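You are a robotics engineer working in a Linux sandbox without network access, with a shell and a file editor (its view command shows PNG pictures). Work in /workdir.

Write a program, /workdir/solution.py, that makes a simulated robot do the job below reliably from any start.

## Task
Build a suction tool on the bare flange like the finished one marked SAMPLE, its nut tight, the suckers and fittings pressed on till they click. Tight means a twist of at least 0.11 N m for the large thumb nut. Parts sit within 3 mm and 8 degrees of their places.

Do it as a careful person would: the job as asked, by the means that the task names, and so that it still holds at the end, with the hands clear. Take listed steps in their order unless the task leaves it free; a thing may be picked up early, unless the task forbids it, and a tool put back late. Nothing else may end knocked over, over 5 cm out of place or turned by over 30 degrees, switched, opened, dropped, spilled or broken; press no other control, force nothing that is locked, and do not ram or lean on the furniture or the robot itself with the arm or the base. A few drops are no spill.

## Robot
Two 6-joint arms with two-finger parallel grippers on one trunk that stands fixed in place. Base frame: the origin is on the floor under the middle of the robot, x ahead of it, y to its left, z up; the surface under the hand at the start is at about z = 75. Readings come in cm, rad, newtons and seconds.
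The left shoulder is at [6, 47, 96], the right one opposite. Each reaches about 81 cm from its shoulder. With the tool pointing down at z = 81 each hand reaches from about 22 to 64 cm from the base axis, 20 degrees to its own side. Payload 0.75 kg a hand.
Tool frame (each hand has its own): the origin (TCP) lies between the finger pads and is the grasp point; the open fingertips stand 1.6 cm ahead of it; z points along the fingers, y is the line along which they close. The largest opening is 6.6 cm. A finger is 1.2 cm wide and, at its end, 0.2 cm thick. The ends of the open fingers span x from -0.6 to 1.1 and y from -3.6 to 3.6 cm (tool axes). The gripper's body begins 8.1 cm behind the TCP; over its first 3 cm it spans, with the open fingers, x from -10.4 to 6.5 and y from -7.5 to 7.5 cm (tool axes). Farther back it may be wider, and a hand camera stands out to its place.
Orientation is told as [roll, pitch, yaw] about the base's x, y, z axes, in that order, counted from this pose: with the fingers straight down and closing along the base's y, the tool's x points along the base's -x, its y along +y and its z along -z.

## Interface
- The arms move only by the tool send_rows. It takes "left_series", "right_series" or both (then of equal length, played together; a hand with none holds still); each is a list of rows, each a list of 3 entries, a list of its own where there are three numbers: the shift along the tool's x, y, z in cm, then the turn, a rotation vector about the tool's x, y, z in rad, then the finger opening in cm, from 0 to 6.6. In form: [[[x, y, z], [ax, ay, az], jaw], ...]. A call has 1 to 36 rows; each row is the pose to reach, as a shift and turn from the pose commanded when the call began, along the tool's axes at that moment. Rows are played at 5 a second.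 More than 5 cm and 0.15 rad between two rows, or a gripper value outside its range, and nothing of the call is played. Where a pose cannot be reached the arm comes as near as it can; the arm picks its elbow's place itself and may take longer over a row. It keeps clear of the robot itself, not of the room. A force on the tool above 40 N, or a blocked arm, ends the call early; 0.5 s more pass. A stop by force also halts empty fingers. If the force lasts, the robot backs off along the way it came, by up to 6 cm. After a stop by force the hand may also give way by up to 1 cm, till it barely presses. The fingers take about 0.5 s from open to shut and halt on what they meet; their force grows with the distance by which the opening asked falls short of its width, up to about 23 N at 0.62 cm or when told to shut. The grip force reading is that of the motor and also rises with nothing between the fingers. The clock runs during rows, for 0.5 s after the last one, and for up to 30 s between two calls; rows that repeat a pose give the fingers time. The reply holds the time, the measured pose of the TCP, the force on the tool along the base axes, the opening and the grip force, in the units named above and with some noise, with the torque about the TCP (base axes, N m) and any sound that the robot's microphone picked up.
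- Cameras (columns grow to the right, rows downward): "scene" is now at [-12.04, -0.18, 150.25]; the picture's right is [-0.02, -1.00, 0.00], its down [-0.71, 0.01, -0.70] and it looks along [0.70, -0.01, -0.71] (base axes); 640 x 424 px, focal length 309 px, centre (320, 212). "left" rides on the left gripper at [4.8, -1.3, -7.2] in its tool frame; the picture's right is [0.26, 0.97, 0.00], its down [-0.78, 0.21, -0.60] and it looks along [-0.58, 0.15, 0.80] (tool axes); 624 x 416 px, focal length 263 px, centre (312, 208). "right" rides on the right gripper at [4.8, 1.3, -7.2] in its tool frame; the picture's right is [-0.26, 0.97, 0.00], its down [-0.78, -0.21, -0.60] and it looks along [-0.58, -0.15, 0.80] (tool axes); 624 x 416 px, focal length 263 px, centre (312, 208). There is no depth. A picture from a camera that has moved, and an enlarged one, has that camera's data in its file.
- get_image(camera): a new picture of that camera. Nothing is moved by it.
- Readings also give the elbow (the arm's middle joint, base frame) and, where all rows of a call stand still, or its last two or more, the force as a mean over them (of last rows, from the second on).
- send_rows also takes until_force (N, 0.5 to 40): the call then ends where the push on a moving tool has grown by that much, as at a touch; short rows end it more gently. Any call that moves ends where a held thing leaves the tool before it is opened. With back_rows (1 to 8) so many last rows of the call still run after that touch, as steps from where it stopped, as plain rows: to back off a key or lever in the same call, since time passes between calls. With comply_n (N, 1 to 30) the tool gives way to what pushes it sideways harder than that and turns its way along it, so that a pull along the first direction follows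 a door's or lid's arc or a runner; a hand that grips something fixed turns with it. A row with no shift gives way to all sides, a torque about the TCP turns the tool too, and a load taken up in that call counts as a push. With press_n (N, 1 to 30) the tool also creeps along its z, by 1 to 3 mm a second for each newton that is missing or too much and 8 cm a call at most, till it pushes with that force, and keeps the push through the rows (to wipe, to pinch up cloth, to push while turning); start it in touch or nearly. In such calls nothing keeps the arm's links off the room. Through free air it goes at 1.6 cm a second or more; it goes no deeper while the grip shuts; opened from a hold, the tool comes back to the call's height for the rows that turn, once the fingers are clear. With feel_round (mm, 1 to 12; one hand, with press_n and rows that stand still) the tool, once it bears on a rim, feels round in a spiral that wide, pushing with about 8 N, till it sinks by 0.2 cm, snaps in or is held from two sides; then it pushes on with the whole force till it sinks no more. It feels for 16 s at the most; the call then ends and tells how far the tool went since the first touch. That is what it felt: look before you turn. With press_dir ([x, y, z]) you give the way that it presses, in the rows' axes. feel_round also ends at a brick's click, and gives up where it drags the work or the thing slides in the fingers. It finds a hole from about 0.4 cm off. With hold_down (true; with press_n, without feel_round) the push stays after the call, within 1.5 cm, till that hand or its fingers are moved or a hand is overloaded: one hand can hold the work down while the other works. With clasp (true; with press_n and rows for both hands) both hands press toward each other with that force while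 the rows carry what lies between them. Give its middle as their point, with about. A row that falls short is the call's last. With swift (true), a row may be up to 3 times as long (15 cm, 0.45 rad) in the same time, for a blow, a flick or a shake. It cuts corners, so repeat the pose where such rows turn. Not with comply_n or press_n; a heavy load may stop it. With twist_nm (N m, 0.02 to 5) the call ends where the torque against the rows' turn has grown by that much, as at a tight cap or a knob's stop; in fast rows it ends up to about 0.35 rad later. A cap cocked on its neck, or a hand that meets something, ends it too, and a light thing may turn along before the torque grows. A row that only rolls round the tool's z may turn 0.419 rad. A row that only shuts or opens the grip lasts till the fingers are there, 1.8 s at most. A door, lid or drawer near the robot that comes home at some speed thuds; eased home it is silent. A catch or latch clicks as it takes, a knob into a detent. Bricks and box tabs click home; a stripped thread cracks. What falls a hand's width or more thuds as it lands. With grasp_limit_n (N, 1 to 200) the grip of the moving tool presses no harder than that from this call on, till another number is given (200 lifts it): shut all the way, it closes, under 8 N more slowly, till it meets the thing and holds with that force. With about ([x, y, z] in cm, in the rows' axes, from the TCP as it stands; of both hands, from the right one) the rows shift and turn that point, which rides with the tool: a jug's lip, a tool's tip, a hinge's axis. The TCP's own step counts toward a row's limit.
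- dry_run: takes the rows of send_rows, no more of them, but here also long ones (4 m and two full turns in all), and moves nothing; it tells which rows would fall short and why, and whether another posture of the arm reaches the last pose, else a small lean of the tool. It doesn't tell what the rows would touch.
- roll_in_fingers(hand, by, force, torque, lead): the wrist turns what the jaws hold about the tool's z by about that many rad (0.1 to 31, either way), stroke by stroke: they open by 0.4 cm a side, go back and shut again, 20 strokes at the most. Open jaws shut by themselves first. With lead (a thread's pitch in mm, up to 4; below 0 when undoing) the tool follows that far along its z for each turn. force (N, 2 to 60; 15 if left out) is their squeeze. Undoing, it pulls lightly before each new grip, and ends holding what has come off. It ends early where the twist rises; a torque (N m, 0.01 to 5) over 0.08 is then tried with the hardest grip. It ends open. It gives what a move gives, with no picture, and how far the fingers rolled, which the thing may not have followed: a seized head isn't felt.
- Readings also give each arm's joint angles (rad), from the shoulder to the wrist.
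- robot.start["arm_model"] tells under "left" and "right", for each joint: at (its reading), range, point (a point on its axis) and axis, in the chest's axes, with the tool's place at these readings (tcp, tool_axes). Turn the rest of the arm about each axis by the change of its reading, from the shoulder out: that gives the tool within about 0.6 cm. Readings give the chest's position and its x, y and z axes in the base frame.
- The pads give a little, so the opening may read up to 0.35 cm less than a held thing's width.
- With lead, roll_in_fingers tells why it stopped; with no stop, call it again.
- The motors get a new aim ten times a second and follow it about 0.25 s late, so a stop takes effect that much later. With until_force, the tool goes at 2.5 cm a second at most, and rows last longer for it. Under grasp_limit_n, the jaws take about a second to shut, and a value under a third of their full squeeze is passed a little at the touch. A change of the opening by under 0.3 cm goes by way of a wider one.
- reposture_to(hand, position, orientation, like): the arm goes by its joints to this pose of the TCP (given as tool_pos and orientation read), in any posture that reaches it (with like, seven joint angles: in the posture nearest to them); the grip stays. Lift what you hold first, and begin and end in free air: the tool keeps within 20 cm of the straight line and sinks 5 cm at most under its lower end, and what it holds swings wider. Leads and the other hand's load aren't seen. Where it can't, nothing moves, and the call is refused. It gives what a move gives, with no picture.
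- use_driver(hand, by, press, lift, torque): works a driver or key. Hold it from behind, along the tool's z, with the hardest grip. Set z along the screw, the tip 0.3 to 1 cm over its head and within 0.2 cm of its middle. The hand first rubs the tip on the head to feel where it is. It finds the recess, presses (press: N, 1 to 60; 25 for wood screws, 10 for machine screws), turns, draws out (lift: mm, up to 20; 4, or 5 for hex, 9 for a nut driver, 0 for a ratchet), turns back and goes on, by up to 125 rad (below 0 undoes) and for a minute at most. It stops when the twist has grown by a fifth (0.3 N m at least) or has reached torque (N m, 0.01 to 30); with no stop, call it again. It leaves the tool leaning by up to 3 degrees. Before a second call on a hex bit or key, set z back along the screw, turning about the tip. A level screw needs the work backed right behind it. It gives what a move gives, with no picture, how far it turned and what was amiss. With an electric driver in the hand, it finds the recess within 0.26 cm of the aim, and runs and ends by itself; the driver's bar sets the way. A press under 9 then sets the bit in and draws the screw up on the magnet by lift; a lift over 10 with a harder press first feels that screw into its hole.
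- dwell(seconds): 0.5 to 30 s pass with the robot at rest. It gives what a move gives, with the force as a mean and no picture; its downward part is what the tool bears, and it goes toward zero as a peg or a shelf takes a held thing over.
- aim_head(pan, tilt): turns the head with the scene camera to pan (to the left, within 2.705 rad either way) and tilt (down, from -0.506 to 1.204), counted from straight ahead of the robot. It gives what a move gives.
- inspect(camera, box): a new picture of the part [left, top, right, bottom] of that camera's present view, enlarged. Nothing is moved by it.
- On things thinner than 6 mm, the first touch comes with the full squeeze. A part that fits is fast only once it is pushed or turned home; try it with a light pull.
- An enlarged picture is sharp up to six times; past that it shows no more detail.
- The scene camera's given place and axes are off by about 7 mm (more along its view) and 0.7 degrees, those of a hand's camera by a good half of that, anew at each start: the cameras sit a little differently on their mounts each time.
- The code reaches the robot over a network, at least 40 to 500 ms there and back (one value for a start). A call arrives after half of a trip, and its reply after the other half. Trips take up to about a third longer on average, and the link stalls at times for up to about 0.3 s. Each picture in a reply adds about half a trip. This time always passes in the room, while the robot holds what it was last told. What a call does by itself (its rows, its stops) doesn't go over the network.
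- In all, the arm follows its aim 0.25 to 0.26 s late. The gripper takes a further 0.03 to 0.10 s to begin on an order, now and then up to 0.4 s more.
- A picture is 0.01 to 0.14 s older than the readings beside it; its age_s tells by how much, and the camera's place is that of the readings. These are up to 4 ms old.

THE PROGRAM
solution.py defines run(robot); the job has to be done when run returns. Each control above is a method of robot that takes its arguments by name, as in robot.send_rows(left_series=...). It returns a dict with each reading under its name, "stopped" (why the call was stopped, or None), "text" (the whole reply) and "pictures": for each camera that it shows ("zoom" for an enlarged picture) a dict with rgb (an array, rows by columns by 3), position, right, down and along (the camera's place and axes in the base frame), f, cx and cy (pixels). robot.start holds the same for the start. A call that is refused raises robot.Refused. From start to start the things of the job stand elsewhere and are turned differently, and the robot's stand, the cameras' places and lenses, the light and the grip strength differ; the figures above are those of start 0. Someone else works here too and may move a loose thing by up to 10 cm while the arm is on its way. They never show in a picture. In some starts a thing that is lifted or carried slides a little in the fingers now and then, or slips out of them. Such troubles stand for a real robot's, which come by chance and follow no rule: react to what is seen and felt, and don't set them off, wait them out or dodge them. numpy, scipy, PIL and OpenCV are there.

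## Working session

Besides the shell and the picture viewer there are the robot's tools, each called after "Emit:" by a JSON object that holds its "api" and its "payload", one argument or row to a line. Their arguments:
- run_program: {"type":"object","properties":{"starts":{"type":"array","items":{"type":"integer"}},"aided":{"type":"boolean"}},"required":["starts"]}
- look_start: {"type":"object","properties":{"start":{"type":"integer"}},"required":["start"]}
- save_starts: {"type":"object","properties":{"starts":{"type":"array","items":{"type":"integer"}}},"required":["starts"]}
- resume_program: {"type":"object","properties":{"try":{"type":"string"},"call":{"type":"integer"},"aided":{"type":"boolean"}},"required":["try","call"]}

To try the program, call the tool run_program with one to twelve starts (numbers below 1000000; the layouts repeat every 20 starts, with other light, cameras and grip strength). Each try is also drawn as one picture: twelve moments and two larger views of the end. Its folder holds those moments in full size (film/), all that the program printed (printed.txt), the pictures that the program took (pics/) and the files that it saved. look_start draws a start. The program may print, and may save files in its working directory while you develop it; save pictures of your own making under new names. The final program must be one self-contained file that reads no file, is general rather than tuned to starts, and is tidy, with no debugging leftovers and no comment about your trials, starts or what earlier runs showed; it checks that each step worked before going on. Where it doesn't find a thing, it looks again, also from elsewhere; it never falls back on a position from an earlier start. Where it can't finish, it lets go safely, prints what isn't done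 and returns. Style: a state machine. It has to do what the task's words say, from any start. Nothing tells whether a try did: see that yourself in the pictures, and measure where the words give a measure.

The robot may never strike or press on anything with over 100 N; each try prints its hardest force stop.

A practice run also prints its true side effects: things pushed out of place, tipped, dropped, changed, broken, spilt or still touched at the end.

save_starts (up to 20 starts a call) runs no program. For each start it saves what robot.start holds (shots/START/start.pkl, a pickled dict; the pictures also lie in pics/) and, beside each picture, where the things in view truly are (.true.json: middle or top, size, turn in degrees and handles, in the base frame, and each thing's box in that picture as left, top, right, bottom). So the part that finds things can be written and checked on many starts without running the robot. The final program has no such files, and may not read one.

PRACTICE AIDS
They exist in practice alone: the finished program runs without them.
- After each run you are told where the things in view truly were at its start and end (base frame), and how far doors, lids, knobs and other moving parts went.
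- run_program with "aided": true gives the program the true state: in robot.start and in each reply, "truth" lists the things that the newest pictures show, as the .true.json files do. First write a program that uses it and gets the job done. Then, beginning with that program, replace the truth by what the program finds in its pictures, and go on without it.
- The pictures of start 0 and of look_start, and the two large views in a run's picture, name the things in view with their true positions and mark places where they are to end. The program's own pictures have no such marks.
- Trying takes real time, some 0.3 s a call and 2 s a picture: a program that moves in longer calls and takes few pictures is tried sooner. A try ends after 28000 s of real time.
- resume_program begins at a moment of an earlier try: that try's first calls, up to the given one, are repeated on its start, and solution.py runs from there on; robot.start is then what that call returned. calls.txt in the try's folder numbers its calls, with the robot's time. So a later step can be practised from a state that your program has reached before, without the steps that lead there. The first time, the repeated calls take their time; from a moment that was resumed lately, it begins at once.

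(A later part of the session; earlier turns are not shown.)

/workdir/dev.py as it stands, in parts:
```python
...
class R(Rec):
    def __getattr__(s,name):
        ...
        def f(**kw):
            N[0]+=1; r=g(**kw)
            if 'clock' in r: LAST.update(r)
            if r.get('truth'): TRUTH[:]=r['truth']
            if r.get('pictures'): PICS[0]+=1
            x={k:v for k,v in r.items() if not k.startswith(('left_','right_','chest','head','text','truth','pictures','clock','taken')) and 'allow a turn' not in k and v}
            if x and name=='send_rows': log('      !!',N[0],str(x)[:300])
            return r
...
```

Emit:
{"api": "run_program", "payload": {
  "starts": [12,6,0],
  "aided": true
}}

```text
start 12: the program ran to its end; ended at 479 s after 394 calls; force stops 0; side effects: none; picture: runs/012_start12/film.png
truly, at the start (base frame, cm): bare tool flange middle [44.2, 2.7, 78.9], turned -8.0 degrees; red collar middle [27.1, 11.2, 76.2], turned 173.0 degrees; black cross arm middle [48.6, 19.3, 76.6], turned 85.0 degrees; white cross arm middle [32.3, -26.1, 76.1], turned 98.0 degrees; large thumb nut middle [27.9, -1.8, 75.7], turned -49.0 degrees; black hose fitting middle [34.0, -4.7, 76.2], turned -118.0 degrees; brass silencer middle [38.6, -11.0, 76.3], turned 174.0 degrees; blue sucker middle [36.4, 20.7, 76.1], turned 28.0 degrees; blue sucker middle [26.7, 6.1, 76.1], turned -99.0 degrees; blue sucker middle [37.4, -16.0, 76.1], turned -85.0 degrees; blue sucker middle [30.5, -14.6, 76.1], turned 14.0 degrees; small wooden holder middle [44.5, -17.0, 75.5], turned -90.0 degrees; short test block middle [55.0, -25.0, 78.7], turned -93.0 degrees
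truly, at the end (base frame, cm): bare tool flange middle [37.0, 2.9, 78.9], turned -7.0 degrees; red collar middle [37.0, 2.9, 77.8], turned -164.0 degrees; black cross arm middle [48.6, 19.3, 76.6], turned 85.0 degrees; white cross arm middle [32.3, -26.1, 76.1], turned 98.0 degrees; large thumb nut middle [27.9, -1.8, 75.7], turned -49.0 degrees; blue sucker middle [36.4, 20.7, 76.1], turned 28.0 degrees; blue sucker middle [26.7, 6.1, 76.1], turned -99.0 degrees; blue sucker middle [37.4, -16.0, 76.1], turned -85.0 degrees; blue sucker middle [30.5, -14.6, 76.1], turned 14.0 degrees; usb stick middle [51.4, -56.7, 75.4], turned -20.0 degrees; short test block middle [55.0, -25.0, 78.7], turned -93.0 degrees; small wooden holder middle [44.5, -17.0, 75.5], turned -90.0 degrees; speed dial middle [64.2, -45.3, 80.4], turned to 70.0 degrees (shut 0.0, open 70.0); down button middle [63.8, -37.7, 79.8], slid to -0.0 (shut 0.0, open 0.3); probe button middle [64.1, -41.0, 79.8], slid to -0.0 (shut 0.0, open 0.3); power switch middle [64.2, -33.2, 79.8], turned to 20.0 degrees (shut 0.0, open 20.0)
truly, parts that move: speed dial turns from 0 (shut) to 70 (open) degrees: 70 at the start, 70 to 70 on the way, 70 at the end; down button slides from 0 (shut) to 3 (open) mm: -0 at the start, -0 to -0 on the way, -0 at the end; power switch turns from 0 (shut) to 20 (open) degrees: 20 at the start, 20 to 20 on the way, 20 at the end; parts scale tare button slides from 0 (shut) to 2 (open) mm: -0 at the start, -0 to -0 on the way, -0 at the end; probe button slides from 0 (shut) to 3 (open) mm: -0 at the start, -0 to -0 on the way, -0 at the end
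PLAN: no hand can move the black cross arm
PLAN: no hand can move the black cross arm
PLAN: no hand can move the black cross arm
PLAN: no hand can move the black cross arm
PLAN: no hand can move the black cross arm
PLAN: no hand can move the black cross arm
PLAN: no hand can move the black cross arm
PLAN: no hand can move the black cross arm
PLAN: no hand can move the black cross arm
PLAN: no hand can move the black cross arm
PLAN: no hand can move the black cross arm
PLAN: no hand can move the black cross arm
PLAN: no hand can move the black cross arm
PLAN: no hand can move the black cross arm
PLAN: no hand can move the black cross arm
PLAN: no hand can move the black cross arm
PLAN: no hand can move the black cross arm
PLAN: no hand can move the black cross arm
PLAN: no hand can move the black cross arm
PLAN: no hand can move the black cross arm
PLAN: no hand can move the black cross arm
PLAN: no hand can move the black cross arm
PLAN: no hand can move the black cross arm
PLAN: no hand can move the black cross arm
PLAN: no hand can move the black cross arm
Not done: black cross arm on the post, white cross arm on the post, thumb nut on the stud,

start 6: the program ran to its end; ended at 1621 s after 826 calls; force stops 0; side effects: none; picture: runs/012_start6/film.png
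truly, at the start (base frame, cm): bare tool flange middle [28.6, 2.7, 78.9], turned 7.0 degrees; red collar middle [44.9, 17.5, 76.2], turned -3.0 degrees; black cross arm middle [34.8, 25.9, 76.6], turned 91.0 degrees; white cross arm middle [33.3, -18.2, 76.1], turned 107.0 degrees; large thumb nut middle [37.1, -6.2, 75.7], turned 130.0 degrees; black hose fitting middle [31.6, -6.7, 76.2], turned -137.0 degrees; brass silencer middle [43.1, -22.4, 76.3], turned -169.0 degrees; blue sucker middle [42.2, 26.2, 76.1], turned 33.0 degrees; blue sucker middle [25.6, 17.1, 76.1], turned 77.0 degrees; blue sucker middle [45.7, 2.9, 76.1], turned -61.0 degrees; blue sucker middle [40.6, 5.8, 76.1], turned 105.0 degrees; small wooden holder middle [44.5, -12.0, 75.5], turned -90.0 degrees; short test block middle [55.0, -20.0, 78.7], turned -93.0 degrees; middle test block middle [63.0, -18.5, 79.5], turned -88.0 degrees
truly, at the end (base frame, cm): bare tool flange middle [28.6, 2.6, 78.9], turned 6.0 degrees; red collar middle [28.7, 2.6, 77.8], turned -26.0 degrees; black cross arm middle [34.8, 25.9, 76.6], turned 91.0 degrees; white cross arm middle [33.3, -18.2, 76.1], turned 107.0 degrees; large thumb nut middle [37.1, -6.2, 75.7], turned 130.0 degrees; black hose fitting middle [25.4, -0.8, 77.1], turned -144.0 degrees; brass silencer middle [32.5, 0.0, 77.1], turned -105.0 degrees; blue sucker middle [42.2, 26.2, 76.1], turned 33.0 degrees; blue sucker middle [25.6, 17.1, 76.1], turned 77.0 degrees; blue sucker middle [45.7, 2.9, 76.1], turned -61.0 degrees; blue sucker middle [40.6, 5.8, 76.1], turned 105.0 degrees; usb stick middle [51.4, -51.7, 75.4], turned -20.0 degrees; short test block middle [55.0, -20.0, 78.7], turned -93.0 degrees; speed dial middle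 [64.2, -40.3, 80.4], turned to 70.0 degrees (shut 0.0, open 70.0); small wooden holder middle [44.5, -12.0, 75.5], turned -90.0 degrees; probe button middle [64.1, -36.0, 79.8], slid to -0.0 (shut 0.0, open 0.3)
truly, parts that move: speed dial turns from 0 (shut) to 70 (open) degrees: 70 at the start, 70 to 70 on the way, 70 at the end; probe button slides from 0 (shut) to 3 (open) mm: -0 at the start, -0 to -0 on the way, -0 at the end; down button slides from 0 (shut) to 3 (open) mm: -0 at the start, -0 to -0 on the way, -0 at the end; power switch turns from 0 (shut) to 20 (open) degrees: 20 at the start, 20 to 20 on the way, 20 at the end; parts scale tare button slides from 0 (shut) to 2 (open) mm: -0 at the start, -0 to -0 on the way, -0 at the end
SEARCH: the red collar is nowhere to be seen
SEARCH: the red collar is nowhere to be seen
SEARCH: the red collar is nowhere to be seen
SEARCH: the red collar is nowhere to be seen
SEARCH: the red collar is nowhere to be seen
SEARCH: the red collar is nowhere to be seen
SEARCH: the red collar is nowhere to be seen
SEARCH: the red collar is nowhere to be seen
SEARCH: the red collar is nowhere to be seen
SEARCH: the red collar is nowhere to be seen
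SEARCH: the red collar is nowhere to be seen
SEARCH: the red collar is nowhere to be seen
SEARCH: the red collar is nowhere to be seen
SEARCH: the red collar is nowhere to be seen
SEARCH: the red collar is nowhere to be seen
SEARCH: the red collar is nowhere to be seen
SEARCH: the red collar is nowhere to be seen
SEARCH: the red collar is nowhere to be seen
SEARCH: the red collar is nowhere to be seen
SEARCH: the red collar is nowhere to be seen
SEARCH: the red collar is nowhere to be seen
SEARCH: the red collar is nowhere to be seen
SEARCH: the red collar is nowhere to be seen
SEARCH: the red collar is nowhere to be seen
SEARCH: the red collar is nowhere to be seen
Not done: red collar on the post, black cross arm on the post, white cross arm on the post

start 0: the program ran to its end; ended at 5657 s after 4683 calls; force stops 1, the hardest at 42 N; side effects: none; picture: runs/012_start0/film.png
truly, at the start (base frame, cm): bare tool flange middle [45.8, 4.5, 78.9], turned -97.0 degrees; red collar middle [42.7, -5.0, 76.2], turned 96.0 degrees; black cross arm middle [41.2, 20.7, 76.6], turned 124.0 degrees; white cross arm middle [35.3, 2.0, 76.1], turned -82.0 degrees; large thumb nut middle [51.5, -4.6, 75.7], turned -123.0 degrees; black hose fitting middle [44.4, -22.9, 76.2], turned 72.0 degrees; brass silencer middle [45.0, -9.1, 76.3], turned -160.0 degrees; blue sucker middle [28.8, 0.8, 76.1], turned -83.0 degrees; blue sucker middle [51.2, 14.6, 76.1], turned 141.0 degrees; blue sucker middle [31.6, -9.2, 76.1], turned 78.0 degrees; blue sucker middle [30.5, -20.5, 76.1], turned -99.0 degrees; small wooden holder middle [49.5, -17.0, 75.5], turned -90.0 degrees; short test block middle [60.0, -25.0, 78.7], turned -93.0 degrees
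truly, at the end (base frame, cm): bare tool flange middle [34.5, 5.7, 78.9], turned -99.0 degrees; red collar middle [34.5, 5.7, 77.8], turned 69.0 degrees; black cross arm middle [34.5, 5.7, 80.6], turned 82.0 degrees; white cross arm middle [34.5, 5.7, 81.1], turned -8.0 degrees; large thumb nut middle [34.5, 5.7, 82.3], turned 119.0 degrees; black hose fitting middle [32.1, 9.7, 77.1], turned 124.0 degrees; brass silencer middle [31.0, 2.6, 77.1], turned 133.0 degrees; blue sucker middle [28.0, 1.0, 76.1], turned -66.0 degrees; blue sucker middle [51.2, 14.6, 76.1], turned 141.0 degrees; blue sucker middle [31.6, -9.2, 76.1], turned 78.0 degrees; blue sucker middle [30.5, -20.5, 76.1], turned -99.0 degrees; usb stick middle [56.4, -56.7, 75.4], turned -20.0 degrees; short test block middle [60.0, -25.0, 78.7], turned -93.0 degrees; small wooden holder middle [49.5, -17.0, 75.5], turned -90.0 degrees; speed dial middle [69.2, -45.3, 80.4], turned to 70.0 degrees (shut 0.0, open 70.0); down button middle [68.8, -37.7, 79.8], slid to -0.0 (shut 0.0, open 0.3)
truly, parts that move: parts scale tare button slides from 0 (shut) to 2 (open) mm: -0 at the start, -0 to -0 on the way, -0 at the end; power switch turns from 0 (shut) to 20 (open) degrees: 20 at the start, 20 to 20 on the way, 20 at the end; speed dial turns from 0 (shut) to 70 (open) degrees: 70 at the start, 70 to 70 on the way, 70 at the end; down button slides from 0 (shut) to 3 (open) mm: -0 at the start, -0 to -0 on the way, -0 at the end
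SEAT: stopped in row 12 (right hand): the force on the tool passed its limit at 42 N (the 
TIGHTEN: the nut does not get tight
TIGHTEN: the nut does not get tight
TIGHTEN: the nut does not get tight
TIGHTEN: the nut does not get tight
TIGHTEN: the nut does not get tight
TIGHTEN: the nut does not get tight
TIGHTEN: the nut does not get tight
TIGHTEN: the nut does not get tight
TIGHTEN: the nut does not get tight
TIGHTEN: the nut does not get tight
TIGHTEN: the nut does not get tight
TIGHTEN: the nut does not get tight
TIGHTEN: the nut does not get tight
TIGHTEN: the nut does not get tight
TIGHTEN: the nut does not get tight
TIGHTEN: the nut does not get tight
TIGHTEN: the nut does not get tight
TIGHTEN: the nut does not get tight
TIGHTEN: the nut does not get tight
TIGHTEN: the nut does not get tight
TIGHTEN: the nut does not get tight
TIGHTEN: the nut does not get tight
TIGHTEN: the nut does not get tight
TIGHTEN: the nut does not get tight
Not done: first sucker on the black arm, second sucker on the black arm, first sucker on t
```

```bash
cd /workdir && sed -i "s/^def pr(\*a).*/def pr(*a): log('PRINT',N[0],*a,shares())\ncore.MOST_SETBACKS=6/" dev.py && cut -c1-250 runs/012_start0/dev.txt | head -175
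```

```text
== SURVEY call 0 t None real 0 
  stock True [('flang', [43.1, 4.6]), ('black', [38.9, 20.6]), ('white', [32.8, 2.2]), ('red c', [40.0, -4.7]), ('sucke', [26.4, 1.1]), ('sucke', [29.1, -8.7]), ('sucke', [27.8, -19.7]), ('sucke', [48.6, 14.6]), ('hose ', [41.5, -22.2]), ('silen', [4
== CALIBRATE call 10 t 8.3 real 15 
  cal 0.97/144 0.83/455 [ 0.    0.08  0.    0.   -3.61 -0.97  0.2 ] [47.05  5.56]
  cal 0.99/144 0.87/397 [-0.    0.17  0.   -0.13 -3.58 -0.89  0.7 ] [47.12  5.6 ]
  cal 0.86/419 [ 0.    0.34  0.   -0.47 -3.79 -0.61  1.28] [47.24  5.69]
  cal 0.85/453 [ 0.    0.36  0.   -0.52 -3.8  -0.58  1.25] [47.25  5.67]
  cal 0.85/426 [ 0.    0.36  0.   -0.5  -3.8  -0.59  1.27] [47.24  5.68]
  origin [-4.1  -1.04  0.  ] TRUE fla [45.8, 4.5] z75.0 tilt0 yaw-97.0
== CALIBRATE call 22 t 36.5 real 34 
  cal 0.89/144 0.80/444 [-0.   -0.07  0.    0.    1.26  0.81  0.07] [45.18  4.91]
  cal 0.92/144 0.80/439 [-0.   -0.09  0.    0.06  1.22  0.62  1.14] [45.33  4.8 ]
  cal 0.86/428 [-0.    0.01  0.   -0.14  1.11  0.62  1.79] [45.42  4.76]
  cal 0.85/456 [-0.    0.04  0.   -0.17  1.12  0.51  2.01] [45.47  4.77]
  cal 0.83/419 [-0.    0.04  0.   -0.17  1.13  0.5   1.99] [45.46  4.77]
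  origin [-2.32 -0.14  0.  ] TRUE fla [45.8, 4.5] z75.0 tilt0 yaw-97.0
== PICK call 35 t 62.6 real 56 left white cross arm cost 6.1 lean 0 head -28 [32.81  2.19 74.99] -> [27. 18. 75.] 
  sight 38 white  0.80/324 [32.72  1.99 74.88] [ -0.02  -0.11 -81.1 ] TRUE whi [35.3, 2.0] z75.0 tilt0 yaw-82.0
  sight 40 white  0.80/282 [32.71  2.02 74.87] [ -0.04  -0.1  -81.1 ] TRUE whi [35.3, 2.0] z75.0 tilt0 yaw-82.0
    lined 43 [-0.01 -0.    0.02]
   held 0.78/243 [ 0.19 -0.    1.1 ] [ 0.6 -0.2] w2.53 Fz -4.6
== PUT_DOWN call 46 t 83.8 real 74 left white cross arm cost 6.1 lean 1 head -12 [32.81  2.19 74.99] -> [27. 18. 75.] 
  release 50 [-0.08  0.04 -0.08] [0.2 0.2 0.4] Fz 12.6
  sight 54 white  0.80/269 [26.9  18.01 74.97] [  0.39  -0.05 -59.25] TRUE whi [29.9, 18.1] z75.0 tilt0 yaw-61.0
== PICK call 54 t 95.4 real 84 left flange cost 0.4 lean 7 head -7 [43.14  4.64 74.99] -> [35.  4. 75.] 
  sight 56 flange 0.91/382 [43.13  4.6  74.99] [ -0.04  -0.05 -95.23] TRUE fla [45.8, 4.5] z75.0 tilt0 yaw-97.0
  sight 58 flange 0.90/372 [43.13  4.65 75.02] [ -0.02  -0.05 -95.22] TRUE fla [45.8, 4.5] z75.0 tilt0 yaw-97.0
    lined 60 [ 0.04  0.03 -0.05]
   held 0.83/285 [0.3  0.   0.85] [-6.5  0.1] w0.70 Fz -8.9
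== PUT_DOWN call 63 t 108.2 real 95 left flange cost 0.4 lean 7 head -0 [43.14  4.64 74.99] -> [35.  4. 75.] 
  release 67 [ 0.02  0.17 -0.01] [-0.5 -0.3  0. ] Fz 6.5
  sight 71 flange 0.88/342 [35.15  3.96 74.99] [ -0.07  -0.1  -96.97] TRUE fla [37.8, 4.0] z75.0 tilt0 yaw-98.0
== PICK call 71 t 120.1 real 108 right hose fitting cost 5.8 lean 15 head -3 [ 41.5  -22.22  75.  ] -> [32.61  7.89 75.71] hose fitting in AIR IN
  sight 74 hose f 0.64/142 [ 41.88 -22.82  74.97] [ 0.01 -0.02 30.  ] TRUE hos [44.4, -22.9] z75.0 tilt0 yaw72.0
  sight 76 hose f 0.67/140 [ 41.87 -22.83  74.93] [ 0.03 -0.03 30.  ] TRUE hos [44.4, -22.9] z75.0 tilt0 yaw72.0
    lined 80 [ 0.03  0.06 -0.28]
   held 0.64/122 0.64/121 [ 0.5  -0.02  0.85] [14.1  0.2] w1.66 Fz -5.2
== SEAT call 83 t 140.2 real 123 right hose fitting cost 5.8 lean 14 head -128 [ 41.5  -22.22  75.  ] -> [32.61  7.89 75.71] hose fitting in AIR IN
  seat 86 held 0.60/120 0.61/121 [ 0.5  -0.    0.82] [13.9 -0.1] w1.66 | fl 0.81/197 err [-0.17 -0.77  4.18] [ 0.1 -0.1  1.2] Fz 1.6 TRUE hos [34.6, 7.9] z80.0 tilt1 yaw-25.0 TRUE fla [37.8, 4.0] z75.0 tilt0 yaw-98.0
  seat 89 held 0.62/121 0.62/120 [ 0.51 -0.    0.81] [14.   0.2] w1.66 | fl 0.79/212 err [-0.07  0.19  1.65] [ 0.2 -0.3 -0.4] Fz 1.6 TRUE hos [35.5, 8.0] z77.4 tilt0 yaw-26.0 TRUE fla [37.8, 4.0] z75.0 tilt0 yaw-98.0
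    lined 92 [-0.01 -0.07  0.7 ]
    wiggle 93 0.2 z 76.46 Fz 3.6
  seat 96 held 0.63/122 0.64/122 [ 0.52 -0.01  0.8 ] [13.9  0.7] w1.66 | fl 0.80/177 err [-0.02  0.01  0.45] [-0.2  1.  -0.2] Fz 3.9 TRUE hos [35.3, 7.7] z76.2 tilt1 yaw-25.0 TRUE fla [37.8, 3.8] z75.0 tilt0 yaw-97.0
  seat 99 held 0.64/121 0.63/122 [ 0.52 -0.01  0.79] [13.9  0.5] w1.66 | fl 0.81/174 err [-0.02  0.03  0.44] [-0.1  0.6 -0.4] Fz 12.6 TRUE hos [35.3, 7.7] z76.2 tilt1 yaw-25.0 TRUE fla [37.8, 3.8] z75.0 tilt0 yaw-97.0
    wiggle 99 0.2 z 76.13 Fz 12.6
  seat 103 held 0.63/122 0.63/122 [ 0.52 -0.01  0.79] [13.9  0.4] w1.66 | fl 0.82/179 err [-0.04  0.06  0.44] [ 0.   0.2 -0.1] Fz 16.8 TRUE hos [35.3, 7.8] z76.2 tilt1 yaw-25.0 TRUE fla [37.8, 3.8] z75.0 tilt0 yaw-97.0
    wiggle 103 0.2 z 76.11 Fz 16.8
  seat 107 held 0.62/122 0.62/122 [ 0.51 -0.01  0.79] [13.9  0.4] w1.66 | fl 0.79/179 err [-0.05  0.06  0.45] [ 0.  -0.1  0.3] Fz 18.5 TRUE hos [35.3, 7.8] z76.2 tilt0 yaw-25.0 TRUE fla [37.8, 3.8] z75.0 tilt0 yaw-97.0
    wiggle 107 0.2 z 76.12 Fz 18.5
  seat 111 held 0.64/122 0.64/122 [ 0.51 -0.01  0.8 ] [14.   0.4] w1.66 | fl 0.81/177 err [-0.05  0.06  0.44] [ 0.1 -0.3  0.5] Fz 25.0 TRUE hos [35.4, 7.8] z76.2 tilt0 yaw-25.0 TRUE fla [37.8, 3.8] z75.0 tilt0 yaw-97.0
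    wiggle 111 0.2 z 76.1 Fz 25.0
  seat 115 held 0.63/122 0.63/122 [ 0.51 -0.01  0.8 ] [13.9  0.4] w1.66 | fl 0.82/179 err [-0.06  0.06  0.43] [ 0.2 -0.3  0.7] Fz 32.6 TRUE hos [35.4, 7.8] z76.2 tilt0 yaw-25.0 TRUE fla [37.8, 3.8] z75.0 tilt0 yaw-97.0
    wiggle 115 0.2 z 76.11 Fz 32.6
  seat 119 held 0.65/122 0.65/122 [ 0.51 -0.01  0.8 ] [13.9  0.4] w1.66 | fl 0.82/180 err [-0.06  0.06  0.42] [ 0.1 -0.4  1.1] Fz 34.6 TRUE hos [35.4, 7.8] z76.2 tilt0 yaw-24.0 TRUE fla [37.8, 3.8] z75.0 tilt0 yaw-97.0
    wiggle 119 0.2 z 76.1 Fz 34.6
      !! 120 {'stopped': 'stopped in row 12 (right hand): the force on the tool passed its limit at 42 N (the readings are from after the stop); the commanded pose is now the measured one', 'stops so far': '1, the hardest at 42 N', 'stopped in row 12
PRINT 120 SEAT: stopped in row 12 (right hand): the force on the tool passed its limit at 42 N (the readings are from after the stop); the commanded pose is now the measured one 
== RECOVER call 120 t 195.8 real 184 
      !! 121 {'stops so far': '1, the hardest at 42 N'}
      !! 122 {'stops so far': '1, the hardest at 42 N'}
== SURVEY call 122 t 198.6 real 187 
      !! 123 {'stops so far': '1, the hardest at 42 N'}
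  stock True [('flang', [35.3, 4.0]), ('black', [38.9, 20.6]), ('white', [26.9, 18.0]), ('red c', [40.0, -4.7]), ('sucke', [26.4, 1.1]), ('sucke', [29.1, -8.7]), ('sucke', [27.8, -19.7]), ('sucke', [48.6, 14.6]), ('hose ', [35.9, -24.1], 14), ('silen
== PUT_DOWN call 131 t 204.3 real 200 right hose fitting cost 7.5 lean 14 head 28 [ 35.92 -24.1   81.48] -> [27. -4. 75.] 
      !! 132 {'stops so far': '1, the hardest at 42 N'}
      !! 134 {'stops so far': '1, the hardest at 42 N'}
      !! 135 {'stops so far': '1, the hardest at 42 N'}
  release 135 [ 0.16 -0.06  0.04] [-0.3 -0.1  0.1] Fz 6.8
      !! 136 {'stops so far': '1, the hardest at 42 N'}
      !! 137 {'stops so far': '1, the hardest at 42 N'}
      !! 138 {'stops so far': '1, the hardest at 42 N'}
  sight 139 hose f 0.53/100 [26.73 -4.24 75.04] [ 0.19 -0.16 90.08] TRUE hos [29.4, -4.2] z75.0 tilt0 yaw132.0
== PICK call 139 t 220.6 real 214 left hose fitting cost 1.2 lean 0 head 19 [26.73 -4.24 75.04] -> [32.86  8.03 75.72] hose fitting in AIR IN
      !! 140 {'stops so far': '1, the hardest at 42 N'}
      !! 141 {'stops so far': '1, the hardest at 42 N'}
  sight 142 hose f 0.75/135 [26.92 -4.29 74.96] [  0.16  -0.11 -44.92] TRUE hos [29.4, -4.2] z75.0 tilt0 yaw132.0
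      !! 143 {'stops so far': '1, the hardest at 42 N'}
  sight 144 hose f 0.80/136 [26.99 -4.29 74.88] [  0.11  -0.09 -44.92] TRUE hos [29.4, -4.2] z75.0 tilt0 yaw132.0
      !! 145 {'stops so far': '1, the hardest at 42 N'}
      !! 146 {'stops so far': '1, the hardest at 42 N'}
    lined 146 [ 0.08 -0.04  0.16]
      !! 147 {'stops so far': '1, the hardest at 42 N'}
      !! 148 {'stops so far': '1, the hardest at 42 N'}
   held 0.74/103 [0.26 0.01 1.02] [ 0.  -0.3] w1.66 Fz -3.1
== SEAT call 149 t 240.7 real 226 left hose fitting cost 1.2 lean 0 head -2 [26.73 -4.24 75.04] -> [32.86  8.03 75.72] hose fitting in AIR IN
      !! 150 {'stops so far': '1, the hardest at 42 N'}
  seat 152 held 0.77/104 [0.29 0.01 0.97] [-0.2 -0.5] w1.66 | fl 0.84/234 err [0.15 0.48 3.76] [ 0.  -0.2 -1.9] Fz 2.3 TRUE hos [35.8, 7.9] z79.5 tilt0 yaw124.0 TRUE fla [37.8, 3.8] z75.0 tilt0 yaw-97.0
      !! 153 {'stops so far': '1, the hardest at 42 N'}
  seat 155 held 0.78/103 [0.3  0.01 0.97] [-0.6 -0.6] w1.66 | fl 0.84/176 err [-0.09 -0.09  1.13] [ 0.2 -0.2 -0.6] Fz 1.8 TRUE hos [35.2, 7.8] z76.9 tilt0 yaw125.0 TRUE fla [37.8, 3.8] z75.0 tilt0 yaw-97.0
      !! 156 {'stops so far': '1, the hardest at 42 N'}
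      !! 157 {'stops so far': '1, the hardest at 42 N'}
      !! 158 {'stops so far': '1, the hardest at 42 N'}
    lined 158 [0.06 0.   0.15]
      !! 159 {'stops so far': '1, the hardest at 42 N'}
    wiggle 159 0.2 z 76.53 Fz 9.1
      !! 160 {'stops so far': '1, the hardest at 42 N'}
      !! 161 {'stops so far': '1, the hardest at 42 N'}
    wiggle 161 0.35 z 76.5 Fz 10.7
      !! 162 {'stops so far': '1, the hardest at 42 N'}
      !! 163 {'stops so far': '1, the hardest at 42 N'}
    wiggle 163 0.5 z 76.5 Fz 8.2
      !! 164 {'heard': 'snap', 'stops so far': '1, the hardest at 42 N'}
  seat 166 held 0.76/102 [0.29 0.01 0.96] [-0.7 -0.6] w1.66 | fl 0.88/166 err [-0.01  0.03  0.  ] [-0.1 -0.6 -0.5] Fz 6.7 TRUE hos [35.4, 7.7] z75.8 tilt0 yaw126.0 TRUE fla [37.9, 3.8] z75.0 tilt0 yaw-97.0
  release 166 [-0.01  0.03  0.  ] [-0.1 -0.6 -0.5] Fz 6.7
      !! 167 {'stops so far': '1, the hardest at 42 N'}
      !! 168 {'stops so far': '1, the hardest at 42 N'}
      !! 169 {'stops so far': '1, the hardest at 42 N'}
== CHECK call 169 t 272.0 real 252 
== PICK call 169 t 272.0 real 252 right silencer cost 0.1 lean 0 head 60 [42.14 -8.72 75.  ] -> [32.02  0.53 75.69] silencer in VENT
      !! 170 {'stops so far': '1, the hardest at 42 N'}
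      !! 171 {'stops so far': '1, the hardest at 42 N'}
  sight 172 silenc 0.78/79 [42.31 -9.04 74.97] [  0.03   0.   105.  ] TRUE sil [45.0, -9.1] z75.0 tilt0 yaw-160.0
      !! 173 {'stops so far': '1, the hardest at 42 N'}
  sight 174 silenc 0.76/83 [42.32 -9.   74.94] [  0.04   0.02 105.  ] TRUE sil [45.0, -9.1] z75.0 tilt0 yaw-160.0
      !! 175 {'stops so far': '1, the hardest at 42 N'}
      !! 176 {'stops so far': '1, the hardest at 42 N'}
      !! 177 {'stops so far': '1, the hardest at 42 N'}
    lined 177 [ 0.04  0.11 -0.13]
      !! 178 {'stops so far': '1, the hardest at 42 N'}
      !! 179 {'stops so far': '1, the hardest at 42 N'}
   held 0.77/74 [ 0.5  -0.01  1.01] [-0.5  1.1] w1.44 Fz -4.5
== SEAT call 180 t 290.8 real 264 right silencer cost 0.1 lean 2 head -19 [42.14 -8.72 75.  ] -> [32.02  0.53 75.69] silencer in VENT
      !! 181 {'stops so far': '1, the hardest at 42 N'}
  seat 183 held 0.65/73 [ 0.47 -0.02  1.06] [-1.5  1. ] w1.44 | fl 0.73/274 err [ 0.13 -0.1   3.55] [-0.  -0.3  1.4] Fz 1.1 TRUE sil [34.6, 0.6] z79.4 tilt1 yaw136.0 TRUE fla [37.9, 3.8] z75.0 tilt0 yaw-97.0
      !! 184 {'stops so far': '1, the hardest at 42 N'}
  seat 186 held 0.70/77 [ 0.45 -0.03  1.1 ] [-1.2  1.1] w1.44 | fl 0.72/219 err [ 0.08 -0.22  1.2 ] [-0.3  0.1 -0.3] Fz 2.0 TRUE sil [34.7, 0.5] z77.1 tilt1 yaw135.0 TRUE fla [37.9, 3.8] z75.0 tilt0 yaw-97.0
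      !! 187 {'stops so far': '1, the hardest at 42 N'}
    lined 187 [ 0.03 -0.02  0.39]
      !! 188 {'stops so far': '1, the hardest at 42 N'}
  seat 190 held 0.68/73 [ 0.44 -0.03  1.12] [-1.2  1. ] w1.44 | fl 0.76/190 err [ 0.01 -0.    0.19] [-0.3 -0.5 -0.3] Fz 2.9 TRUE sil [34.5, 0.6] z76.1 tilt1 yaw135.0 TRUE fla [37.9, 3.8] z75.0 tilt0 yaw-97.0
      !! 191 {'heard': 'snap', 'stops so far': '1, the hardest at 42 N'}
  release 191 [-0.04 -0.05 -0.14] [-0.2 -0.5 -0.2] Fz 8.6
      !! 192 {'stops so far': '1, the hardest at 42 N'}
      !! 193 {'stops so far': '1, the hardest at 42 N'}
      !! 194 {'stops so far': '1, the hardest at 42 N'}
== CHECK call 194 t 306.9 real 279 
== PICK call 194 t 306.9 real 279 right red collar cost 1.1 lean 15 head 26 [40.04 -4.67 74.98] -> [35.26  3.89 76.5 ] red collar on the post
      !! 195 {'stops so far': '1, the hardest at 42 N'}
  sight 196 red co 0.75/171 [40.03 -4.83 74.85] [-0.    0.06 75.  ] TRUE red [42.7, -5.0] z75.0 tilt0 yaw96.0
      !! 197 {'stops so far': '1, the hardest at 42 N'}
  sight 198 red co 0.80/170 [40.07 -4.76 74.82] [ 0.08  0.24 75.  ] TRUE red [42.7, -5.0] z75.0 tilt0 yaw96.0
      !! 199 {'stops so far': '1, the hardest at 42 N'}
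      !! 200 {'stops so far': '1, the hardest at 42 N'}
    lined 200 [-0.1  -0.   -0.05]
      !! 201 {'stops so far': '1, the hardest at 42 N'}
      !! 202 {'stops so far': '1, the hardest at 42 N'}
   held 0.87/153 [ 0.43 -0.02  1.03] [-15.5  -0.1] w2.85 Fz -4.2
== SEAT call 203 t 318.5 real 288 right red collar cost 1.1 lean 15 head -4 [40.04 -4.67 74.98] -> [35.26  3.89 76.5 ] red collar on the post
      !! 204 {'stops so far': '1, the hardest at 42 N'}
  seat 206 held 0.85/154 [ 0.43 -0.02  1.04] [-15.8   0. ] w2.85 | fl 0.76/393 err [0.19 0.26 8.74] [0.5 0.6 0.4] Fz -0.2 TRUE red [37.6, 4.0] z85.4 tilt1 yaw75.0 TRUE fla [37.8, 3.8] z75.0 tilt0 yaw-97.0
      !! 207 {'stops so far': '1, the hardest at 42 N'}
  seat 209 held 0.86/155 [ 0.43 -0.02  1.03] [-15.8   0. ] w2.85 | fl 0.76/345 err [ 0.05 -0.09  6.51] [ 0.   0.1 -0.2] Fz 2.1 TRUE red [37.9, 3.7] z83.2 tilt1 yaw74.0 TRUE fla [37.8, 3.8] z75.0 tilt0 yaw-97.0
      !! 210 {'stops so far': '1, the hardest at 42 N'}
      !! 211 {'stops so far': '1, the hardest at 42 N'}
    lined 211 [-0.    0.05  0.3 ]
      !! 212 {'stops so far': '1, the hardest at 42 N'}
    wiggle 212 0.2 z 82.52 Fz 2.5
      !! 213 {'stops so far': '1, the hardest at 42 N'}
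  seat 215 held 0.85/156 [ 0.43 -0.02  1.03] [-15.9  -0.1] w2.85 | fl 0.79/327 err [-0.08 -0.14  5.46] [ 0.6 -0.1 -0.1] Fz 1.7 TRUE red [37.8, 3.5] z82.1 tilt1 yaw74.0 TRUE fla [37.8, 3.8] z75.0 tilt0 yaw-97.0
      !! 216 {'stops so far': '1, the hardest at 42 N'}
  seat 218 held 0.84/155 [ 0.43 -0.02  1.03] [-15.8  -0.1] w2.85 | fl 0.81/322 err [ 0.19 -0.17  5.13] [-0.5 -0.  -0. ] Fz 2.3 TRUE red [38.0, 3.7] z81.8 tilt2 yaw74.0 TRUE fla [37.8, 3.8] z75.0 tilt0 yaw-97.0
      !! 219 {'stops so far': '1, the hardest at 42 N'}
      !! 220 {'stops so far': '1, the hardest at 42 N'}
      !! 221 {'stops so far': '1, the hardest at 42 N'}
    lined 221 [0.05 0.12 0.46]
      !! 222 {'stops so far': '1, the hardest at 42 N'}
    wiggle 222 0.2 z 80.72 Fz 4.0
      !! 223 {'stops so far': '1, the hardest at 42 N'}
  seat 225 held 0.86/153 [ 0.42 -0.02  1.01] [-22.6  -0.9] w2.85 | fl 0.79/315 err [ 0.05 -0.02  3.86] [ 7.1 -1.3  0.3] Fz 0.9 TRUE red [37.9, 3.7] z80.3 tilt6 yaw71.0 TRUE fla [37.8, 3.7] z75.0 tilt0 yaw-97.0
      !! 226 {'stops so far': '1, the hardest at 42 N'}
  seat 228 held 0.66/153 [ 0.46 -0.02  1.  ] [-19.8  -0.8] w2.82 | fl 0.77/328 err [0.   0.01 0.39] [ 3.5 -1.5  0.4] Fz 2.7 TRUE red [37.9, 3.9] z77.0 tilt2 yaw71.0 TRUE fla [37.9, 3.9] z75.0 tilt0 yaw-97.0
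    wiggle 228 0.2 z 76.93 Fz 2.7
      !! 229 {'stops so far': '1, the hardest at 42 N'}
      !! 230 {'stops so far': '1, the hardest at 42 N'}
  seat 232 held 0.67/151 [ 0.46 -0.02  0.99] [-19.7  -0.7] w2.82 | fl 0.76/327 err [-0.    0.04 -0.01] [ 3.8 -1.   1.1] Fz 3.6 TRUE red [37.7, 3.8] z76.6 tilt2 yaw71.0 TRUE fla [37.8, 3.7] z75.0 tilt0 yaw-98.0
```

```bash
cd /workdir && sed -i "s/'clock','taken'))/'clock','taken','stops so','stopped in'))/" dev.py && sed -i "s/N\[0\]+=1; r=g(\*\*kw)/N[0]+=1\n            if time.time()-T0>1700: raise RuntimeError('dev time limit')\n            r=g(**kw)/" dev.py && grep -v "{'stops so far" runs/012_start0/dev.txt | sed 's/TRUE fla.*//; s/held [0-9./ ]*\[/[/' | cut -c1-190 | sed -n '121,205p'
```

```text
  seat 249 [0.24 0.   1.19] [ 0.3 -0. ] w2.53 | fl 0.78/220 err [ 0.27 -0.24  6.02] [ 0.4  0.  -1. ] Fz -1.8 TRUE bla [37.5, 3.6] z84.9 tilt0 yaw81.0 
  seat 252 [0.32 0.   1.19] [ 0.7 -0.2] w2.53 | fl 0.86/235 err [-0.08  0.27  4.35] [-0.8 -0.3 -0.3] Fz 2.4 TRUE bla [38.1, 3.8] z83.3 tilt0 yaw82.0 
    lined 253 [0.03 0.06 0.36]
  seat 256 [0.32 0.   1.18] [ 0.7 -0.2] w2.53 | fl 0.82/230 err [-0.07  0.05  3.35] [-1.4  0.1  0.2] Fz 1.9 TRUE bla [37.8, 3.8] z82.2 tilt1 yaw83.0 
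  seat 259 [0.23 0.   1.19] [ 0.3 -0. ] w2.53 | fl 0.84/276 err [ 0.1  -0.02  2.42] [0.7 0.3 0.4] Fz -0.4 TRUE bla [37.8, 3.7] z81.4 tilt1 yaw83.0 
    lined 262 [0.07 0.08 0.43]
    wiggle 263 0.2 z 80.66 Fz 5.8
  seat 266 [0.24 0.   1.2 ] [ 0.4 -0. ] w2.53 | fl 0.87/299 err [0.11 0.03 1.11] [ 1.2  0.3 -0.7] Fz 1.3 TRUE bla [37.7, 3.8] z80.0 tilt2 yaw81.0 
  seat 269 [0.24 0.   1.2 ] [0.3 0. ] w2.53 | fl 0.85/316 err [ 0.11  0.03 -0.02] [ 1.2  0.  -0.7] Fz 1.3 TRUE bla [37.7, 3.7] z78.9 tilt1 yaw81.0 
  release 269 [ 0.11  0.03 -0.02] [ 1.2  0.  -0.7] Fz 1.3
== CHECK call 272 t 408.6 real 387 
  sight 273 flange 0.86/398 [35.07  3.7  74.97] [  0.08  -0.2  -97.07] 
  onflange black cross arm 0.90/32 0.42/138 [ 0.01  0.   -0.07] [ 0.3   0.28 -0.69]
== PICK call 273 t 408.6 real 389 left white cross arm cost 1.5 lean 0 head -11 [26.9  18.01 74.97] -> [35.07  3.69 79.87] white cross arm on the post
  sight 275 white  0.80/228 [26.92 18.02 74.97] [  0.36  -0.04 -59.26] TRUE whi [29.9, 18.1] z75.0 tilt0 yaw-61.0
  sight 277 white  0.79/263 [26.92 18.04 74.99] [  0.29   0.05 -59.25] TRUE whi [29.9, 18.1] z75.0 tilt0 yaw-61.0
    lined 279 [-0.06  0.05 -0.08]
   [0.34 0.01 1.12] [ 0.9 -0.4] w2.53 Fz -5.1
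== SEAT call 282 t 421.0 real 404 left white cross arm cost 1.5 lean 1 head 45 [26.9  18.01 74.97] -> [35.07  3.69 79.87] white cross arm on the post
  seat 285 [0.34 0.01 1.1 ] [0.9 0.2] w2.53 | fl 0.62/532 err [-0.06 -0.15  4.73] [0.6 0.9 0.3] Fz -0.6 TRUE whi [37.6, 3.5] z84.6 tilt1 yaw-8.0 
  seat 288 [ 0.35 -0.    1.09] [0.8 0.3] w2.53 | fl 0.60/525 err [-0.01 -0.05  3.34] [-0.4  0.7  0.1] Fz 1.8 TRUE whi [37.7, 3.6] z83.3 tilt1 yaw-9.0 
    lined 291 [-0.05  0.12  0.13]
    wiggle 292 0.2 z 82.39 Fz 3.0
  seat 295 [0.34 0.   1.1 ] [0.8 0.2] w2.53 | fl 0.63/528 err [-0.03 -0.03  2.05] [-0.5  0.2 -0.6] Fz 0.6 TRUE whi [37.7, 3.6] z82.0 tilt1 yaw-9.0 
  seat 298 [0.34 0.   1.1 ] [0.8 0.2] w2.53 | fl 0.62/565 err [-0.   -0.28  1.6 ] [-0.2  0.4 -0.4] Fz 0.7 TRUE whi [37.7, 3.4] z81.5 tilt1 yaw-9.0 
    lined 299 [-0.03 -0.06  0.67]
    wiggle 300 0.2 z 80.78 Fz 9.1
    wiggle 302 0.35 z 80.79 Fz 6.4
    wiggle 304 0.5 z 80.78 Fz 8.1
  seat 307 [0.34 0.01 1.12] [0.9 0. ] w2.53 | fl 0.67/533 err [-0.02  0.04 -0.01] [-0.4 -0.8  1.1] Fz 2.9 TRUE whi [37.8, 3.5] z79.9 tilt1 yaw-8.0 
  seat 310 [0.19 0.04 1.18] [ 0.2 -0.6] w2.53 | fl 0.67/532 err [ 0.14  0.07 -0.08] [ 0.4 -1.5  1.7] Fz 1.1 TRUE whi [37.8, 3.5] z79.9 tilt1 yaw-8.0 
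  release 310 [ 0.14  0.07 -0.08] [ 0.4 -1.5  1.7] Fz 1.1
== CHECK call 313 t 466.6 real 487 
  sight 314 flange 0.73/669 [35.1   3.51 74.98] [ -0.1   -0.03 -98.13] 
  onflange white cross arm 0.65/41 0.60/110 [ 0. -0. -0.] [-0.02 -0.02  1.82]
== PICK call 314 t 466.6 real 489 right thumb nut cost 1.4 lean 15 head 1 [48.51 -4.25 74.99] -> [35.09  3.51 81.78] thumb nut on the stud
  sight 317 thumb  0.65/92 [48.83 -4.46 75.01] [-0.02 -0.01 45.  ] TRUE thu [51.5, -4.6] z75.0 tilt0 yaw-123.0
  sight 319 thumb  0.64/92 [48.81 -4.5  75.01] [-0.02 -0.01 45.  ] TRUE thu [51.5, -4.6] z75.0 tilt0 yaw-123.0
    lined 322 [ 0.03  0.06 -0.13]
   [0.27 0.01 0.88] [-14.3   0.4] w2.34 Fz -4.4
== SEAT call 325 t 486.6 real 511 right thumb nut cost 1.4 lean 15 head -7 [48.51 -4.25 74.99] -> [35.09  3.51 81.78] thumb nut on the stud
  seat 328 [0.25 0.   0.9 ] [-13.6   0.9] w2.34 | fl 0.54/774 err [0.15 0.39 3.64] [-1.2  1.1  1. ] Fz -0.8 TRUE thu [37.5, 3.8] z85.5 tilt0 yaw-115.0 
  seat 331 [0.24 0.01 0.93] [-14.    0.6] w2.34 | fl 0.55/601 err [-0.17 -0.18  1.29] [ 1.2 -0.4 -0.4] Fz 0.5 TRUE thu [37.8, 3.2] z83.1 tilt2 yaw-116.0 
    lined 333 [0.04 0.01 0.48]
    wiggle 334 0.2 z 82.41 Fz 2.4
  seat 337 [ 0.24 -0.    0.92] [-14.4   0.6] w2.34 | fl 0.55/550 err [-0.01 -0.04  0.31] [ 1.  -0.9  0.2] Fz 0.3 TRUE thu [37.8, 3.5] z82.1 tilt2 yaw-115.0 
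  seat 340 [ 0.24 -0.    0.93] [-14.5   0.5] w2.34 | fl 0.55/542 err [ 0.02 -0.02  0.16] [ 1.1 -1.   0.2] Fz 2.6 TRUE thu [37.8, 3.5] z82.0 tilt2 yaw-115.0 
    wiggle 340 0.2 z 81.95 Fz 2.6
  seat 344 [0.27 0.   0.89] [-12.9   0.5] w2.34 | fl 0.56/532 err [ 0.03  0.01 -0.08] [-0.6 -0.8  0. ] Fz 6.3 TRUE thu [37.8, 3.4] z81.8 tilt0 yaw-115.0 
  release 344 [ 0.03  0.01 -0.08] [-0.6 -0.8  0. ] Fz 6.3
== CHECK call 347 t 515.5 real 567 
  sight 348 flange 0.54/595 [35.11  3.44 75.02] [ -0.22  -0.06 -98.25] 
  onflange thumb nut 0.70/78 0.65/86 [ 0.02 -0.   -0.04] [ 0.77  0.18 -0.  ]
== TIGHTEN call 348 t 515.5 real 569 
  sight 351 flange 0.61/831 [35.12  3.36 74.97] [ -0.23  -0.5  -97.58] 
  sight 353 flange 0.61/864 [35.12  3.35 74.94] [ -0.15  -0.59 -97.63] 
  nut 354 0.67/92 6.76 TRUE thu [37.8, 3.4] z81.8 tilt0 yaw-115.0 
    lined 355 [ 0.09 -0.04  0.18]
    roll 358 0.01 True J7 2.79 tq 0.09 Fz 3.5 w 2.34 tip [35.13  3.39 82.18]
      !! 361 {'left hand out of reach, approached as far as the arm can': 'row 1 (row 1: joint 6 at its end (1 is at the shoulder); short by 0.1 cm and 0.122 rad)', 'stops so far': '1, the h
  sight 362 flange 0.58/780 [35.12  3.37 74.93] [ -0.11  -0.79 -97.75] 
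  nut 363 0.68/92 6.77 TRUE thu [37.8, 3.4] z81.8 tilt0 yaw-115.0 
    lined 364 [-0.08  0.02 -0.08]
    roll 367 0.01 True J7 2.78 tq 0.07 Fz 3.7 w 2.34 tip [35.07  3.51 82.17]
      !! 370 {'left hand out of reach, approached as far as the arm can': 'row 1 (row 1: joint 6 at its end (1 is at the shoulder); short by 0.1 cm and 0.105 rad)', 'stops so far': '1, the h
  sight 371 flange 0.59/782 [35.08  3.43 74.91] [ -0.26  -0.67 -97.73] 
  nut 372 0.69/92 6.76 TRUE thu [37.7, 3.4] z81.8 tilt0 yaw-116.0 
    lined 374 [-0.03  0.08 -0.13]
    roll 377 0.04 True J7 2.72 tq 0.05 Fz 2.0 w 2.34 tip [34.97  3.67 82.12]
      !! 380 {'left hand out of reach, approached as far as the arm can': 'row 2 (row 2: joint 6 at its end (1 is at the shoulder); short by 0.2 cm and 0.436 rad)', 'stops so far': '1, the h
  sight 381 flange 0.60/767 [35.01  3.45 74.93] [ -0.08  -0.05 -97.36] 
  nut 382 0.65/92 6.77 TRUE thu [37.7, 3.5] z81.8 tilt0 yaw-119.0 
    lined 385 [ 0.05 -0.03 -0.04]
    roll 388 0.03 True J7 2.73 tq 0.08 Fz 2.7 w 2.34 tip [35.03  3.45 82.22]
      !! 391 {'left hand out of reach, approached as far as the arm can': 'row 1 (row 1: joint 6 at its end (1 is at the shoulder); short by 0.1 cm and 0.07 rad)', 'stops so far': '1, the ha
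  sight 392 flange 0.60/811 [35.    3.44 74.95] [ -0.23  -0.49 -97.54] 
  nut 393 0.70/92 6.8 TRUE thu [37.6, 3.5] z81.8 tilt0 yaw-120.0 
    lined 395 [ 0.04 -0.02  0.16]
    roll 398 0.04 True J7 2.73 tq 0.07 Fz 5.4 w 2.34 tip [35.01  3.39 82.52]
      !! 401 {'left hand out of reach, approached as far as the arm can': 'row 1 (row 1: joint 6 at its end (1 is at the shoulder); short by 0.1 cm and 0.052 rad)', 'stops so far': '1, the h
  sight 402 flange 0.58/814 [35.01  3.49 74.95] [ -0.07  -0.83 -97.79] 
  nut 403 0.64/92 6.76 TRUE thu [37.7, 3.4] z81.8 tilt0 yaw-122.0 
    lined 405 [ 0.02  0.06 -0.19]
    roll 408 0.04 True J7 2.73 tq 0.06 Fz 5.8 w 2.34 tip [34.99  3.47 82.03]
      !! 411 {'left hand out of reach, approached as far as the arm can': 'row 1 (row 1: joint 6 at its end (1 is at the shoulder); short by 0.1 cm and 0.052 rad)', 'stops so far': '1, the h
```

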